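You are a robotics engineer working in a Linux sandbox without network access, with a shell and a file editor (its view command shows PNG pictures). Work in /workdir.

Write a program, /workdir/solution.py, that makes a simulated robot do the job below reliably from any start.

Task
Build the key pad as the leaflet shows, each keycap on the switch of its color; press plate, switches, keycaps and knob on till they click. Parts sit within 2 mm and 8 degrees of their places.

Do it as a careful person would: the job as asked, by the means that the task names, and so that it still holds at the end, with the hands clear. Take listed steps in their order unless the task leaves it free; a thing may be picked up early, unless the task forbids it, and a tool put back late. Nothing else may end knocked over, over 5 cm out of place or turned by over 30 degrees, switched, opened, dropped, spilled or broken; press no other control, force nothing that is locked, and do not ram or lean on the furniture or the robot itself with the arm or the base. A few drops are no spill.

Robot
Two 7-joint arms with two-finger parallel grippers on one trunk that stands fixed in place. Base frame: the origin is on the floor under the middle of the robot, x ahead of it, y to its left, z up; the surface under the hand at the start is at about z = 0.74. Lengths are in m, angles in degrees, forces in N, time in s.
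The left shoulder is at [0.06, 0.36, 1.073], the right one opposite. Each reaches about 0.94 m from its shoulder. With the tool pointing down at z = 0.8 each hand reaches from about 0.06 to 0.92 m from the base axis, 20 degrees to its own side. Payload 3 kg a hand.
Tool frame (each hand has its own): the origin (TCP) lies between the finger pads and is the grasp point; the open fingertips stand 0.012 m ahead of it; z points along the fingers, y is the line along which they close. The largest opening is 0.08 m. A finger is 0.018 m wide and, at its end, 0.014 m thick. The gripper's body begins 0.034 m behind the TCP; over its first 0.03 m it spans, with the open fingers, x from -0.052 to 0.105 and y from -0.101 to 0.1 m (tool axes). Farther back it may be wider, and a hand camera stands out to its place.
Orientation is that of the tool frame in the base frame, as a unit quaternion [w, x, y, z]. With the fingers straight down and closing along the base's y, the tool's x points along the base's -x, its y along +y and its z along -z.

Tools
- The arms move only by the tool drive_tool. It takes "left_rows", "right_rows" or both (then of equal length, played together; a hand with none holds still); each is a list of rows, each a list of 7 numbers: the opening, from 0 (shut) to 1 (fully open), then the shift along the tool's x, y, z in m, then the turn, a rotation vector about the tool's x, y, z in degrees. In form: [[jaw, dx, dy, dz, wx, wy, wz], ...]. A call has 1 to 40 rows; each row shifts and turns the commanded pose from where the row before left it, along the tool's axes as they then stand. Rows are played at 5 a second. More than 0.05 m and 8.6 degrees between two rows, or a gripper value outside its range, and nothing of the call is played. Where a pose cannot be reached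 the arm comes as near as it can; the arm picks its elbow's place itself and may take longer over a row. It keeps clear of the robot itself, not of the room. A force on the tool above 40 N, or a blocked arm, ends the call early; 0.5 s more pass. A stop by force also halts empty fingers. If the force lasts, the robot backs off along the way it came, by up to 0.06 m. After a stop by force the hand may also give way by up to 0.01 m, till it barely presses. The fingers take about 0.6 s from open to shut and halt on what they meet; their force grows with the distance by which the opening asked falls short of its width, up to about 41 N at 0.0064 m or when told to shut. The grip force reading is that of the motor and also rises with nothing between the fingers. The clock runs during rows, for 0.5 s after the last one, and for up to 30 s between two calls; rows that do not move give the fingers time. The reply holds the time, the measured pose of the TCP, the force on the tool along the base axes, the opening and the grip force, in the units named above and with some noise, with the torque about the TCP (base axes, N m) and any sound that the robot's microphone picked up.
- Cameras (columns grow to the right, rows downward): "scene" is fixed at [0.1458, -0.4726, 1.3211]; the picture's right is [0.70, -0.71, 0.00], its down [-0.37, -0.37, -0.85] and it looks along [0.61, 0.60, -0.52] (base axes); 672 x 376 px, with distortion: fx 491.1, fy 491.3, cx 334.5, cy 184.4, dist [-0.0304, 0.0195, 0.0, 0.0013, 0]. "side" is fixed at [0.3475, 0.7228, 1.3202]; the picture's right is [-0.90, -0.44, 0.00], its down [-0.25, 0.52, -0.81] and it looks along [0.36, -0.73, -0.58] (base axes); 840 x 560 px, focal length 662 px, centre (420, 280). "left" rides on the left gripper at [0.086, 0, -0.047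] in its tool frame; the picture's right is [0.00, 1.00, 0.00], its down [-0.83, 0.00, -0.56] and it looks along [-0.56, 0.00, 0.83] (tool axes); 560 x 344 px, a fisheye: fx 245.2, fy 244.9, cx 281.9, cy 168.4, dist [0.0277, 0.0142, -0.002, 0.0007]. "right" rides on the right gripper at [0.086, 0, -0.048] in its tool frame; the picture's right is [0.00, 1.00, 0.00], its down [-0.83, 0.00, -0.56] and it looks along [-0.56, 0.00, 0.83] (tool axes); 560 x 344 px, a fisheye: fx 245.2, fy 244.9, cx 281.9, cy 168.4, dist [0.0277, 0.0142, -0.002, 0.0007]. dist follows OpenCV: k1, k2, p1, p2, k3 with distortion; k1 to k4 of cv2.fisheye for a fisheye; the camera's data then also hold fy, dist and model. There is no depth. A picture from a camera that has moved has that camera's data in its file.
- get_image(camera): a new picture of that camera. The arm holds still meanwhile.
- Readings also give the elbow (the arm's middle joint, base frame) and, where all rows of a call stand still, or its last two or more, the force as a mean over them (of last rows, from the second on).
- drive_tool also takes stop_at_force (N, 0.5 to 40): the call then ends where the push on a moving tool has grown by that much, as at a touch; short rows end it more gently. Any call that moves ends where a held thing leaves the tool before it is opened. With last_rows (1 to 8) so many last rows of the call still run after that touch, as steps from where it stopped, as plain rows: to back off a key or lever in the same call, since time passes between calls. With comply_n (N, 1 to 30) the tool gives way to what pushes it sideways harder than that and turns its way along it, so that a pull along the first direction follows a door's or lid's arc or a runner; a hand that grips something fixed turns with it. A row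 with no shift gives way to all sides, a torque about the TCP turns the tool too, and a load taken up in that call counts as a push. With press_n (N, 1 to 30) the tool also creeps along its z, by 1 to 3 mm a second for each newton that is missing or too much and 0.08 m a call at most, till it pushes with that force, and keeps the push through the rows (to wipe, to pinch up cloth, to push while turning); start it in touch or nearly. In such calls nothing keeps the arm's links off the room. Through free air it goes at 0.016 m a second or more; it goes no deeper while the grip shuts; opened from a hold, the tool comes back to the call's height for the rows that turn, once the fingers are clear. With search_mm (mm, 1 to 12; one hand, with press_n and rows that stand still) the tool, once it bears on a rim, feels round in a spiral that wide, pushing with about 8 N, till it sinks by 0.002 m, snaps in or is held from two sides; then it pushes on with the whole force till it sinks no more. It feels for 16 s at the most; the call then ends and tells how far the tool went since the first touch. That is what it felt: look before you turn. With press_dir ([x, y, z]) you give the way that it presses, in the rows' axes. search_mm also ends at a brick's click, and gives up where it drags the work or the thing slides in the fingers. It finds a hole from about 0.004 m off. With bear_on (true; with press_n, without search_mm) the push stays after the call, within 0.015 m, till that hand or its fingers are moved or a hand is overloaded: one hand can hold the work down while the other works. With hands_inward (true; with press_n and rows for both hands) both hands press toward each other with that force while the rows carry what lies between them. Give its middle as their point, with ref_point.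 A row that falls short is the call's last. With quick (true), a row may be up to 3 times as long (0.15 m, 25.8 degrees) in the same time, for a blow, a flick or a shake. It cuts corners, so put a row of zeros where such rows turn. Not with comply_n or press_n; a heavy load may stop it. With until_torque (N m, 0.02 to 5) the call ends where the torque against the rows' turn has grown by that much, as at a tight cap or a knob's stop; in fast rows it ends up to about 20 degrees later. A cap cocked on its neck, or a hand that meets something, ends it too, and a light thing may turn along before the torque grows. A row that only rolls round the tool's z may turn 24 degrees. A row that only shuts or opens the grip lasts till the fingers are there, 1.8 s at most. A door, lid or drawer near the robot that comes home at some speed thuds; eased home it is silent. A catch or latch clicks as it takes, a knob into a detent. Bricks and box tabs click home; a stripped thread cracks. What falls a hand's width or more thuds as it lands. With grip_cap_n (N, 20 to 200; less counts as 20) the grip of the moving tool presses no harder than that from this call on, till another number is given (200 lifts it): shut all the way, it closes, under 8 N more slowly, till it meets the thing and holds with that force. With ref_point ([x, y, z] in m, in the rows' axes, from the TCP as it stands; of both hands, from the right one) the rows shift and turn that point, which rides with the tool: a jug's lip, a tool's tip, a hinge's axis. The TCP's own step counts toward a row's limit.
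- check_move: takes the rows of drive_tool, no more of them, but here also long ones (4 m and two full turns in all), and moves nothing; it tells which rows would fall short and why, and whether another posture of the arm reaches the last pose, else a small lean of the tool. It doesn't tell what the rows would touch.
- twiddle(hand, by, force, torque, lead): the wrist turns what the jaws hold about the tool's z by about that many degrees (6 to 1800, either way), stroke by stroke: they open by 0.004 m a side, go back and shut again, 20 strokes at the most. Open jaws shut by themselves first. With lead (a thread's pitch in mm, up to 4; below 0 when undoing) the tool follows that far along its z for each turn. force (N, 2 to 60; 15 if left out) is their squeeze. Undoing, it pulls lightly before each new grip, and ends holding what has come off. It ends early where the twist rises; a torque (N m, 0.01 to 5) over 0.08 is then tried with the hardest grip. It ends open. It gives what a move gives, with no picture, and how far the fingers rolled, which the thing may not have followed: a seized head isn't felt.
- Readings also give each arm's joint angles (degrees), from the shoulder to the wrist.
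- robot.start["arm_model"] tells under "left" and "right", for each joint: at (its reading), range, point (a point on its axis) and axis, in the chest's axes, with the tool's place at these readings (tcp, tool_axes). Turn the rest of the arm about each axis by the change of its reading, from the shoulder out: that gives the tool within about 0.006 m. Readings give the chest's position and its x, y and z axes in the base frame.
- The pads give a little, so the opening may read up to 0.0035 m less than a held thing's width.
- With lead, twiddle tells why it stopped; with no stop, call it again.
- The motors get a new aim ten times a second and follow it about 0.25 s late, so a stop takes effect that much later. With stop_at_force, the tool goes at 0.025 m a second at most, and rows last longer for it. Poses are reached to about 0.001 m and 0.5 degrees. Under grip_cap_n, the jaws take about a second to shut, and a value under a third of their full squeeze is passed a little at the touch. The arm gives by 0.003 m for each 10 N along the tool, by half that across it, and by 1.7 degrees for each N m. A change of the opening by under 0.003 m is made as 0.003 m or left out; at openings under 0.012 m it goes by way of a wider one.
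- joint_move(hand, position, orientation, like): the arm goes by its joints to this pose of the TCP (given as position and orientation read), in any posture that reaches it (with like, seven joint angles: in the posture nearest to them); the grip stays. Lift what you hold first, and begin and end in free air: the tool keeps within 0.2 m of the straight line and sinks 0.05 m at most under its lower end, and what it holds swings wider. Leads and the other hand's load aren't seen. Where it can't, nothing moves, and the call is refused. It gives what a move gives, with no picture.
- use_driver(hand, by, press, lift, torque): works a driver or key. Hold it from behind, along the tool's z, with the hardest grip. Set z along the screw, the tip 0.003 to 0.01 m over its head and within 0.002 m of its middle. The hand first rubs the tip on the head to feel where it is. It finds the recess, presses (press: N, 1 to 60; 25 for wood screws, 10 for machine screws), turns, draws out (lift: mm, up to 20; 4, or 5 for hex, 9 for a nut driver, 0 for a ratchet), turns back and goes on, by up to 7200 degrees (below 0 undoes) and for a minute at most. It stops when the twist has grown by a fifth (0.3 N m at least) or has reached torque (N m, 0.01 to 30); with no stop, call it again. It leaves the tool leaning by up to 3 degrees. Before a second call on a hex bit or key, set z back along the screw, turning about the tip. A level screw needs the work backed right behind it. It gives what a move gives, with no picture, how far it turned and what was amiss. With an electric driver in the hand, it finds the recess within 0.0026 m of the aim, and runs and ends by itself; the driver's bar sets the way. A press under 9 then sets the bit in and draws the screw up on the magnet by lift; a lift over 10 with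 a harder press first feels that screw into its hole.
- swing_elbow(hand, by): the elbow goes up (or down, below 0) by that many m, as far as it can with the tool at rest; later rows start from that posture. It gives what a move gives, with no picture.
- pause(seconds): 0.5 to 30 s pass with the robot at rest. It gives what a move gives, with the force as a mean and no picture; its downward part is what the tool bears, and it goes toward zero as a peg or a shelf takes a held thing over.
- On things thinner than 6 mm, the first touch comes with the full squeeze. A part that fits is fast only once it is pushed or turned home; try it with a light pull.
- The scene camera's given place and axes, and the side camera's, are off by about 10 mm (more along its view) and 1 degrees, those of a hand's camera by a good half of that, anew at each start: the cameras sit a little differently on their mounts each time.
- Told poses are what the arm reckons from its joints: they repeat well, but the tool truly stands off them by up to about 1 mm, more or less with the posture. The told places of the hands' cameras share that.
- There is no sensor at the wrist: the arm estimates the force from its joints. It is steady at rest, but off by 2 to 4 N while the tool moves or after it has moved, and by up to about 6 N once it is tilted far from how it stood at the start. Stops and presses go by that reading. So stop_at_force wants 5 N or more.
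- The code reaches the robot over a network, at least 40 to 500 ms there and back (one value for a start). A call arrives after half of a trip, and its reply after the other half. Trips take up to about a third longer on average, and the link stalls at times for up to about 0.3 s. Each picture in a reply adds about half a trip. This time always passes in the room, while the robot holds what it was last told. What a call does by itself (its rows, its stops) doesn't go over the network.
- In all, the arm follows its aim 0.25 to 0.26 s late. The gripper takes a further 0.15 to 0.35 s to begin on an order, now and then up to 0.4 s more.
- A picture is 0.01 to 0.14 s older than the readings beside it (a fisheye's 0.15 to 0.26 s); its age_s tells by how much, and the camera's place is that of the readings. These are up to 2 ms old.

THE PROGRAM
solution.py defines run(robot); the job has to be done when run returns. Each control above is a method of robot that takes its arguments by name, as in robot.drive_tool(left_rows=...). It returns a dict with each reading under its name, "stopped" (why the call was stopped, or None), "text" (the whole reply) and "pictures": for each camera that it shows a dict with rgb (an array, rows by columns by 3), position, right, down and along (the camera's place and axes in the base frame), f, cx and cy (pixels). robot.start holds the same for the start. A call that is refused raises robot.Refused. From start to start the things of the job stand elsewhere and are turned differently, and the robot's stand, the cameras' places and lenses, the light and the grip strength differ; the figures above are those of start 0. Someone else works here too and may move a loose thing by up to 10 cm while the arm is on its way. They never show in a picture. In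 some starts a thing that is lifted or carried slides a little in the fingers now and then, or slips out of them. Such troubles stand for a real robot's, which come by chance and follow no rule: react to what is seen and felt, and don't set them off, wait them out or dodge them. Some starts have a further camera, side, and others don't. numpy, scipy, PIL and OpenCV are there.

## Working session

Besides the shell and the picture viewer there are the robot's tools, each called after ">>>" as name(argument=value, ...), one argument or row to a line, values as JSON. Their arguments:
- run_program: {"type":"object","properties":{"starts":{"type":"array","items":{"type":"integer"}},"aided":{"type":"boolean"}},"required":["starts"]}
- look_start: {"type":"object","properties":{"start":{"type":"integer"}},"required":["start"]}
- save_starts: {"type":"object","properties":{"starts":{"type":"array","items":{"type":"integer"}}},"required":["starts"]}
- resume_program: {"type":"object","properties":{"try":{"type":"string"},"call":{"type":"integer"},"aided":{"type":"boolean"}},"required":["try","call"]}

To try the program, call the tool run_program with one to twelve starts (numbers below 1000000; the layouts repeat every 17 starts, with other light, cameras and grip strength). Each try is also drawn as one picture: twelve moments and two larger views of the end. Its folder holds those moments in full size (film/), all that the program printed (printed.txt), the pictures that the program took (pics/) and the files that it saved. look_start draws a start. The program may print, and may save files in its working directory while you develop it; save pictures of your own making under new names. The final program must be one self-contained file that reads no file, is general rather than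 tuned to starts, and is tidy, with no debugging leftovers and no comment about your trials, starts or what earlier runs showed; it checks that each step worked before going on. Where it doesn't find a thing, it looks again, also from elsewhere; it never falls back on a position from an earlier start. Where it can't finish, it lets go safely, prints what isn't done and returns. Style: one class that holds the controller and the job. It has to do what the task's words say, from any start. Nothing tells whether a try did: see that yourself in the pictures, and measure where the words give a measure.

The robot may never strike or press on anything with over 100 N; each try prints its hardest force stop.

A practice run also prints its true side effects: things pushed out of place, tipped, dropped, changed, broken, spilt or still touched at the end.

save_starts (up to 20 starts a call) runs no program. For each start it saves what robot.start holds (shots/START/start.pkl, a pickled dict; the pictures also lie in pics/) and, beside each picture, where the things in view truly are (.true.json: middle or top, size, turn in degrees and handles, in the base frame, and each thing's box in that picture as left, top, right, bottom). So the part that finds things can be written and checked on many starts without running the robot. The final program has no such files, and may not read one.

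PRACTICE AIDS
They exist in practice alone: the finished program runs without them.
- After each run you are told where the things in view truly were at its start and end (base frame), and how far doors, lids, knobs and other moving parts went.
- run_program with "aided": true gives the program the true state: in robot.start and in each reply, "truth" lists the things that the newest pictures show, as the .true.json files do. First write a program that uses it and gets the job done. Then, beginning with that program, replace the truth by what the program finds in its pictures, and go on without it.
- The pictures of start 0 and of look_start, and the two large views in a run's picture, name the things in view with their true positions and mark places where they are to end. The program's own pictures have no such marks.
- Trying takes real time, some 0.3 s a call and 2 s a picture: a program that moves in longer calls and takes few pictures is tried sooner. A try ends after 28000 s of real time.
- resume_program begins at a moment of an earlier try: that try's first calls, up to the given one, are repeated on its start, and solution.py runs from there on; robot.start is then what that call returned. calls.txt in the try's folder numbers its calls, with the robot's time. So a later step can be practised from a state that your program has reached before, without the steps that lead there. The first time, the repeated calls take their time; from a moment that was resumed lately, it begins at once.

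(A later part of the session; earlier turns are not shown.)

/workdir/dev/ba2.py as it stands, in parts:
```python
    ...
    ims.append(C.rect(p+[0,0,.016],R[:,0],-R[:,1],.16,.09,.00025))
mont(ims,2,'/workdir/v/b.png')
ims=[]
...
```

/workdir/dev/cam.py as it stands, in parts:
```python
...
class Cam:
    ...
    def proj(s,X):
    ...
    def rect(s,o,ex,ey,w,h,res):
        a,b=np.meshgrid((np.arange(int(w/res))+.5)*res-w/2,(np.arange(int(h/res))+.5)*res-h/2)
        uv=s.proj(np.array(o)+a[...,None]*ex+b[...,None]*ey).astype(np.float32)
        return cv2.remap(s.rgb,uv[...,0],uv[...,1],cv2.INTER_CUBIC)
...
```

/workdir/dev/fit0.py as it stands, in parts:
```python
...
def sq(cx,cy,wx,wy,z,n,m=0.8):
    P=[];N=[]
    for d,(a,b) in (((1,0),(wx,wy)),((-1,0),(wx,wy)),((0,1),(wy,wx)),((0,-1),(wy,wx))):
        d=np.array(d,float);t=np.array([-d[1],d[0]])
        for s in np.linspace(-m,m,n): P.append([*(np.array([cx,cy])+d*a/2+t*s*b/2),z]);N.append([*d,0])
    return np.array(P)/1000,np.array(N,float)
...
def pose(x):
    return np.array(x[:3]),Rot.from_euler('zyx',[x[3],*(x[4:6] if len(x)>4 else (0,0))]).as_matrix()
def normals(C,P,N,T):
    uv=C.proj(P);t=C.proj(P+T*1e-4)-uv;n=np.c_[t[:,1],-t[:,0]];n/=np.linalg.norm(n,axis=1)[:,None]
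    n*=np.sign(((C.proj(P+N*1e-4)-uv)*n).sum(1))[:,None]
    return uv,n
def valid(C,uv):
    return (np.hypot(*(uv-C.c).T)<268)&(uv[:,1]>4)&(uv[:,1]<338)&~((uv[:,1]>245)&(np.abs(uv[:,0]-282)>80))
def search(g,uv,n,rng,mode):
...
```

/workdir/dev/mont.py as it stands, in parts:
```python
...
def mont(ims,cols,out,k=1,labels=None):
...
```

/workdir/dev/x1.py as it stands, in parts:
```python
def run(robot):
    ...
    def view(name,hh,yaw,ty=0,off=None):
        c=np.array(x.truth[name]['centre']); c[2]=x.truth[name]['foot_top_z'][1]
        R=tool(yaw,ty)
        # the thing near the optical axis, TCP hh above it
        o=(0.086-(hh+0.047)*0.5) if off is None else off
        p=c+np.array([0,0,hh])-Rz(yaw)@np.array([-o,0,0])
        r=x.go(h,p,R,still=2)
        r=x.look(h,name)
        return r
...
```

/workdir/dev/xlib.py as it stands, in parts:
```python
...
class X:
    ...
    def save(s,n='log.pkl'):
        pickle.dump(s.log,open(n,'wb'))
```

View /workdir/v/a.png

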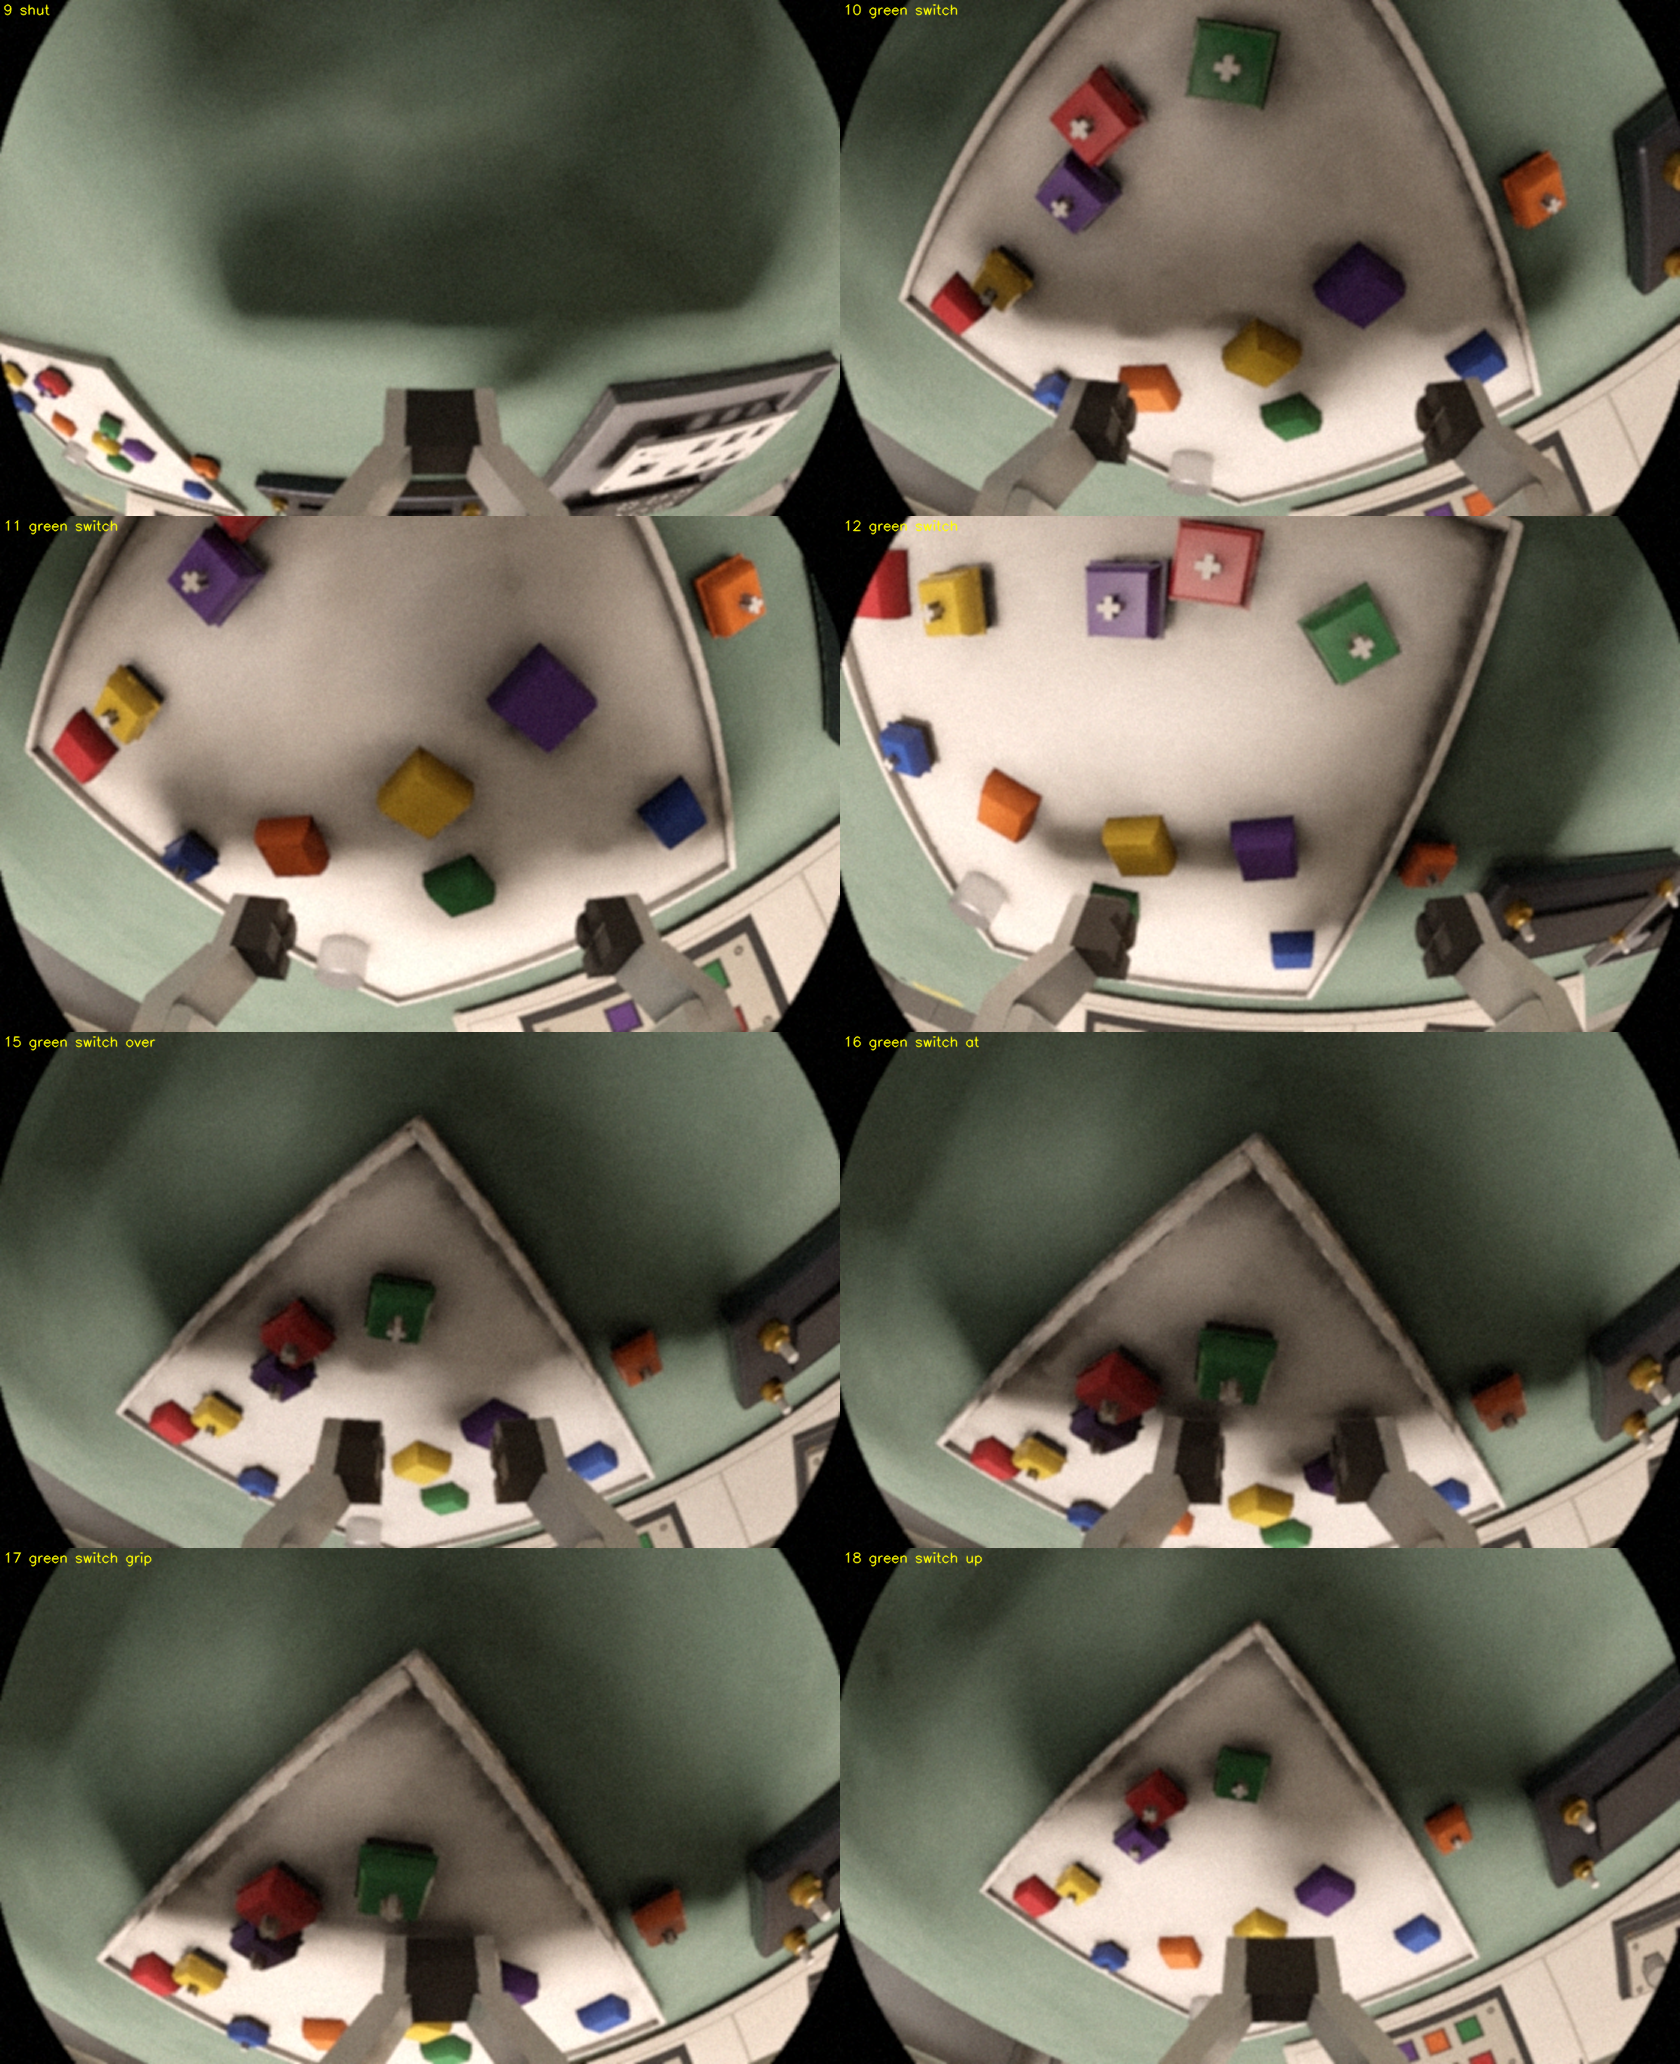

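```bash
cd /workdir
cat > dev/ba3.py <<'E'
from fit0 import *
L=pickle.load(open('/workdir/runs/004_start3/log.pkl','rb'))+pickle.load(open('/workdir/runs/003_start3/log.pkl','rb'))[12:17]
names='W H x0 px py hs ex es bias'.split()
g0=np.array([132,58,-39,26,15,14.1,46,14.7,0])
def plate(g):
    A=[sq(0,0,g[0],g[1],0,20,.9)];sg=[-1]*80
    for i in range(3):
        for j in (-1,1): A.append(sq(g[2]+i*g[3],j*g[4],g[5],g[5],0,4,.6));sg+=[1]*16
    A.append(sq(g[6],0,g[7],g[7],0,4,.6));sg+=[1]*16
    return np.vstack([a[0] for a in A]),np.vstack([a[1] for a in A]),np.array(sg)
views=list(range(9))+list(range(len(L)-5,len(L)))
nv=len(views)
x=np.r_[np.load('/tmp/cal3L.npy')[:16],g0,np.zeros(6*nv)]
def geo(x,k):
    C=Cam(L[views[k]][2]['pictures']['left'],x[:10]);p,R=pose(x[10:16]);P,N,sg=plate(x[16:25]);d=x[25+6*k:31+6*k]
    R=Rot.from_rotvec(d[3:]).as_matrix()@R
    return C,P@R.T+p+d[:3],N@R.T,np.cross([0,0,1],N)@R.T,sg
for it,rng in enumerate((3,2,1.5,1.5,1.5,1.5)):
    obs=[]
    for k in range(nv):
        C,P,N,T,sg=geo(x,k);uv,n=normals(C,P,N,T)
        g=gaussian_filter(C.rgb.astype(float).mean(2),.5)
        q,b=search(g,uv,n,rng,sg)
        ok=valid(C,uv)&(b>4)&(((C.p-P)*N).sum(1)*sg>0)
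        obs.append((q,n,ok))
    free=np.zeros(len(x),bool);free[:6]=1;free[10:16]=1
    if it>1: free[17:25]=1
    if it>2: free[25:]=1
    if it>3: free[6:10]=1
    def res(z):
        y=x.copy();y[free]=z;r=[]
        for k,(q,n,ok) in enumerate(obs):
            C,P,N,T,sg=geo(y,k);r.append((((C.proj(P)-q)*n).sum(1)+y[24]*sg)[ok])
        return np.concatenate(r+[(y[25:].reshape(-1,6)*[1e3,1e3,1e3,300,300,300]).ravel()])
    s=least_squares(res,x[free],loss='soft_l1',f_scale=.3,x_scale='jac');x[free]=s.x
    print(it,len(s.fun),np.median(abs(s.fun[:-6*nv])).round(3),s.cost.round(1),'cam mm',(x[:3]*1e3).round(2),np.degrees(x[3:6]).round(2),x[6:10].round(4),x[10:13].round(4),np.degrees(x[13:16]).round(2))
    if it>1: print(dict(zip(names,x[16:].round(2).tolist())))
    if it==3:
        np.set_printoptions(suppress=True);print((x[25:].reshape(-1,6)*[1e3,1e3,1e3,57,57,57]).round(2));np.save('/tmp/cal3Lb.npy',x)
E
python3 dev/ba3.py
```

```text
0 1574 0.23 59.8 cam mm [-4.69 -1.84  5.68] [-0.24  0.2  -0.47] [0. 0. 0. 0.] [0.6515 0.3111 0.7593] [-9.218e+01  1.200e-01  2.000e-02]
1 1581 0.228 57.3 cam mm [-4.69 -1.85  5.68] [-0.24  0.2  -0.47] [0. 0. 0. 0.] [0.6515 0.3111 0.7593] [-9.217e+01  1.200e-01  2.000e-02]
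2 1580 0.196 51.2 cam mm [-4.74 -1.77  5.65] [-0.24  0.22 -0.48] [0. 0. 0. 0.] [0.6515 0.3111 0.7592] [-9.217e+01  1.100e-01  1.000e-02]
{'W': 132.0, 'H': 58.13, 'x0': -38.88, 'px': 25.97, 'py': 14.99, 'hs': 13.98, 'ex': 45.95, 'es': 14.56, 'bias': -0.14}
3 1579 0.103 18.7 cam mm [-4.64 -1.66  5.32] [-0.21  0.18 -0.46] [0. 0. 0. 0.] [0.6515 0.3111 0.7592] [-9.221e+01  1.700e-01 -1.000e-02]
{'W': 132.0, 'H': 57.9, 'x0': -38.97, 'px': 26.03, 'py': 15.02, 'hs': 14.34, 'ex': 46.05, 'es': 14.79, 'bias': -0.5}
[[-0.01 -0.01 -0.1   0.01  0.03 -0.01]
 [ 0.15  0.12 -0.01  0.   -0.03 -0.  ]
 [ 0.08  0.18 -0.15  0.    0.01 -0.04]
 [-0.13 -0.1   0.13 -0.    0.04 -0.01]
 [-0.06 -0.   -0.29 -0.04  0.08 -0.02]
 [ 0.    0.05  0.4  -0.03 -0.    0.01]
 [-0.03 -0.11  0.45  0.03 -0.02  0.  ]
 [-0.09 -0.04 -0.1  -0.02  0.01  0.01]
 [-0.19 -0.11 -0.8  -0.02 -0.    0.01]
 [ 0.   -0.24 -0.09 -0.01  0.04  0.01]
 [-0.03  0.11  0.02  0.03 -0.22  0.06]
 [ 0.1   0.1   0.04  0.03 -0.09 -0.01]
 [ 0.04 -0.03  0.35 -0.   -0.07  0.02]
 [ 0.17  0.06  0.02  0.03  0.03 -0.02]]
4 1572 0.096 17.9 cam mm [-4.84 -1.76  5.15] [-0.01 -0.31 -0.48] [ 0.0016 -0.0248 -0.0104  0.0009] [0.6515 0.3111 0.7592] [-92.2    0.17  -0.01]
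{'W': 132.0, 'H': 57.93, 'x0': -38.97, 'px': 26.03, 'py': 15.02, 'hs': 14.31, 'ex': 46.05, 'es': 14.75, 'bias': -0.44}
5 1572 0.097 17.9 cam mm [-4.83 -1.76  5.16] [ 0.   -0.31 -0.48] [ 0.0016 -0.0246 -0.0108  0.0008] [0.6515 0.3111 0.7592] [-92.2    0.17  -0.01]
{'W': 132.0, 'H': 57.93, 'x0': -38.97, 'px': 26.03, 'py': 15.02, 'hs': 14.31, 'ex': 46.05, 'es': 14.75, 'bias': -0.44}
```

```bash
cd /workdir; cat > dev/sp.py <<'E'
from fit0 import *
L=pickle.load(open('/workdir/runs/004_start3/log.pkl','rb'))
cal=np.load('/tmp/cal3Lb.npy')[:10]
T={t['name']:t for t in L[18][2]['truth']}
ims=[]
for i in range(10,len(L)):
    C=Cam(L[i][2]['pictures']['left'],cal)
    for n,t in T.items():
        if 'pad' in n or 'plate' in n: continue
        o=np.array(t['centre']);o[2]=t['foot_top_z'][0]+.008
        uv=C.proj(o);d=o-C.p;r=np.linalg.norm(d);el=np.degrees(np.arcsin(-d[2]/r))
        if not valid(C,uv[None])[0] or el>50: continue
        az=(np.degrees(np.arctan2(d[1],d[0]))-t['yaw']+45)%90-45
        d[2]=0;d/=np.linalg.norm(d)
        im=C.rect(o,np.cross(d,[0,0,1]),np.array([0,0,-1.]),.034,.04,.000143).copy()
        im=(255*(im/255.)**.6).astype(np.uint8)
        for z in range(-10,26,5):
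            y=int((20+8-z)*7);cv2.line(im,(0,y),(10,y),(0,255,255));cv2.putText(im,str(z),(12,y+4),0,.4,(0,255,255))
        cv2.putText(im,f'{i} el{el:.0f} az{az:.0f} r{r*1e3:.0f}',(0,12),0,.45,(255,255,0));ims.append((r,'switch' in n,im))
ims.sort(key=lambda a:a[0])
mont([a[2] for a in ims if a[1]][:12]+[a[2] for a in ims if not a[1]][:6],6,'/workdir/v/a.png')
L=pickle.load(open('/workdir/runs/003_start3/log.pkl','rb'))
def cr(i,x,y): return (255*(L[i][2]['pictures']['right']['rgb'][y-40:y+40,x-40:x+40]/255.)**.6).astype(np.uint8)
mont([cr(18,277,143),cr(21,217,182),cr(21,88,193),cr(26,277,98),cr(26,125,105),cr(23,35,85),cr(23,275,145),cr(28,275,145)],4,'/workdir/v/b.png',4.5)
E
python3 dev/sp.py
```

```text
Traceback (most recent call last):
  File "/workdir/dev/sp.py", line 24, in <module>
    mont([cr(18,277,143),cr(21,217,182),cr(21,88,193),cr(26,277,98),cr(26,125,105),cr(23,35,85),cr(23,275,145),cr(28,275,145)],4,'/workdir/v/b.png',4.5)
    ~~~~^^^^^^^^^^^^^^^^^^^^^^^^^^^^^^^^^^^^^^^^^^^^^^^^^^^^^^^^^^^^^^^^^^^^^^^^^^^^^^^^^^^^^^^^^^^^^^^^^^^^^^^^^^^^^^^^^^^^^^^^^^^^^^^^^^^^^^^^^^^^^^^^
  File "/workdir/dev/mont.py", line 3, in mont
    ims=[cv2.resize(np.ascontiguousarray(i),None,fx=k,fy=k,interpolation=cv2.INTER_CUBIC if k>1 else cv2.INTER_AREA) for i in ims]
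         ~~~~~~~~~~^^^^^^^^^^^^^^^^^^^^^^^^^^^^^^^^^^^^^^^^^^^^^^^^^^^^^^^^^^^^^^^^^^^^^^^^^^^^^^^^^^^^^^^^^^^^^^^^^
cv2.error: OpenCV(4.12.0) /io/opencv/modules/imgproc/src/resize.cpp:4208: error: (-215:Assertion failed) !ssize.empty() in function 'resize'
```

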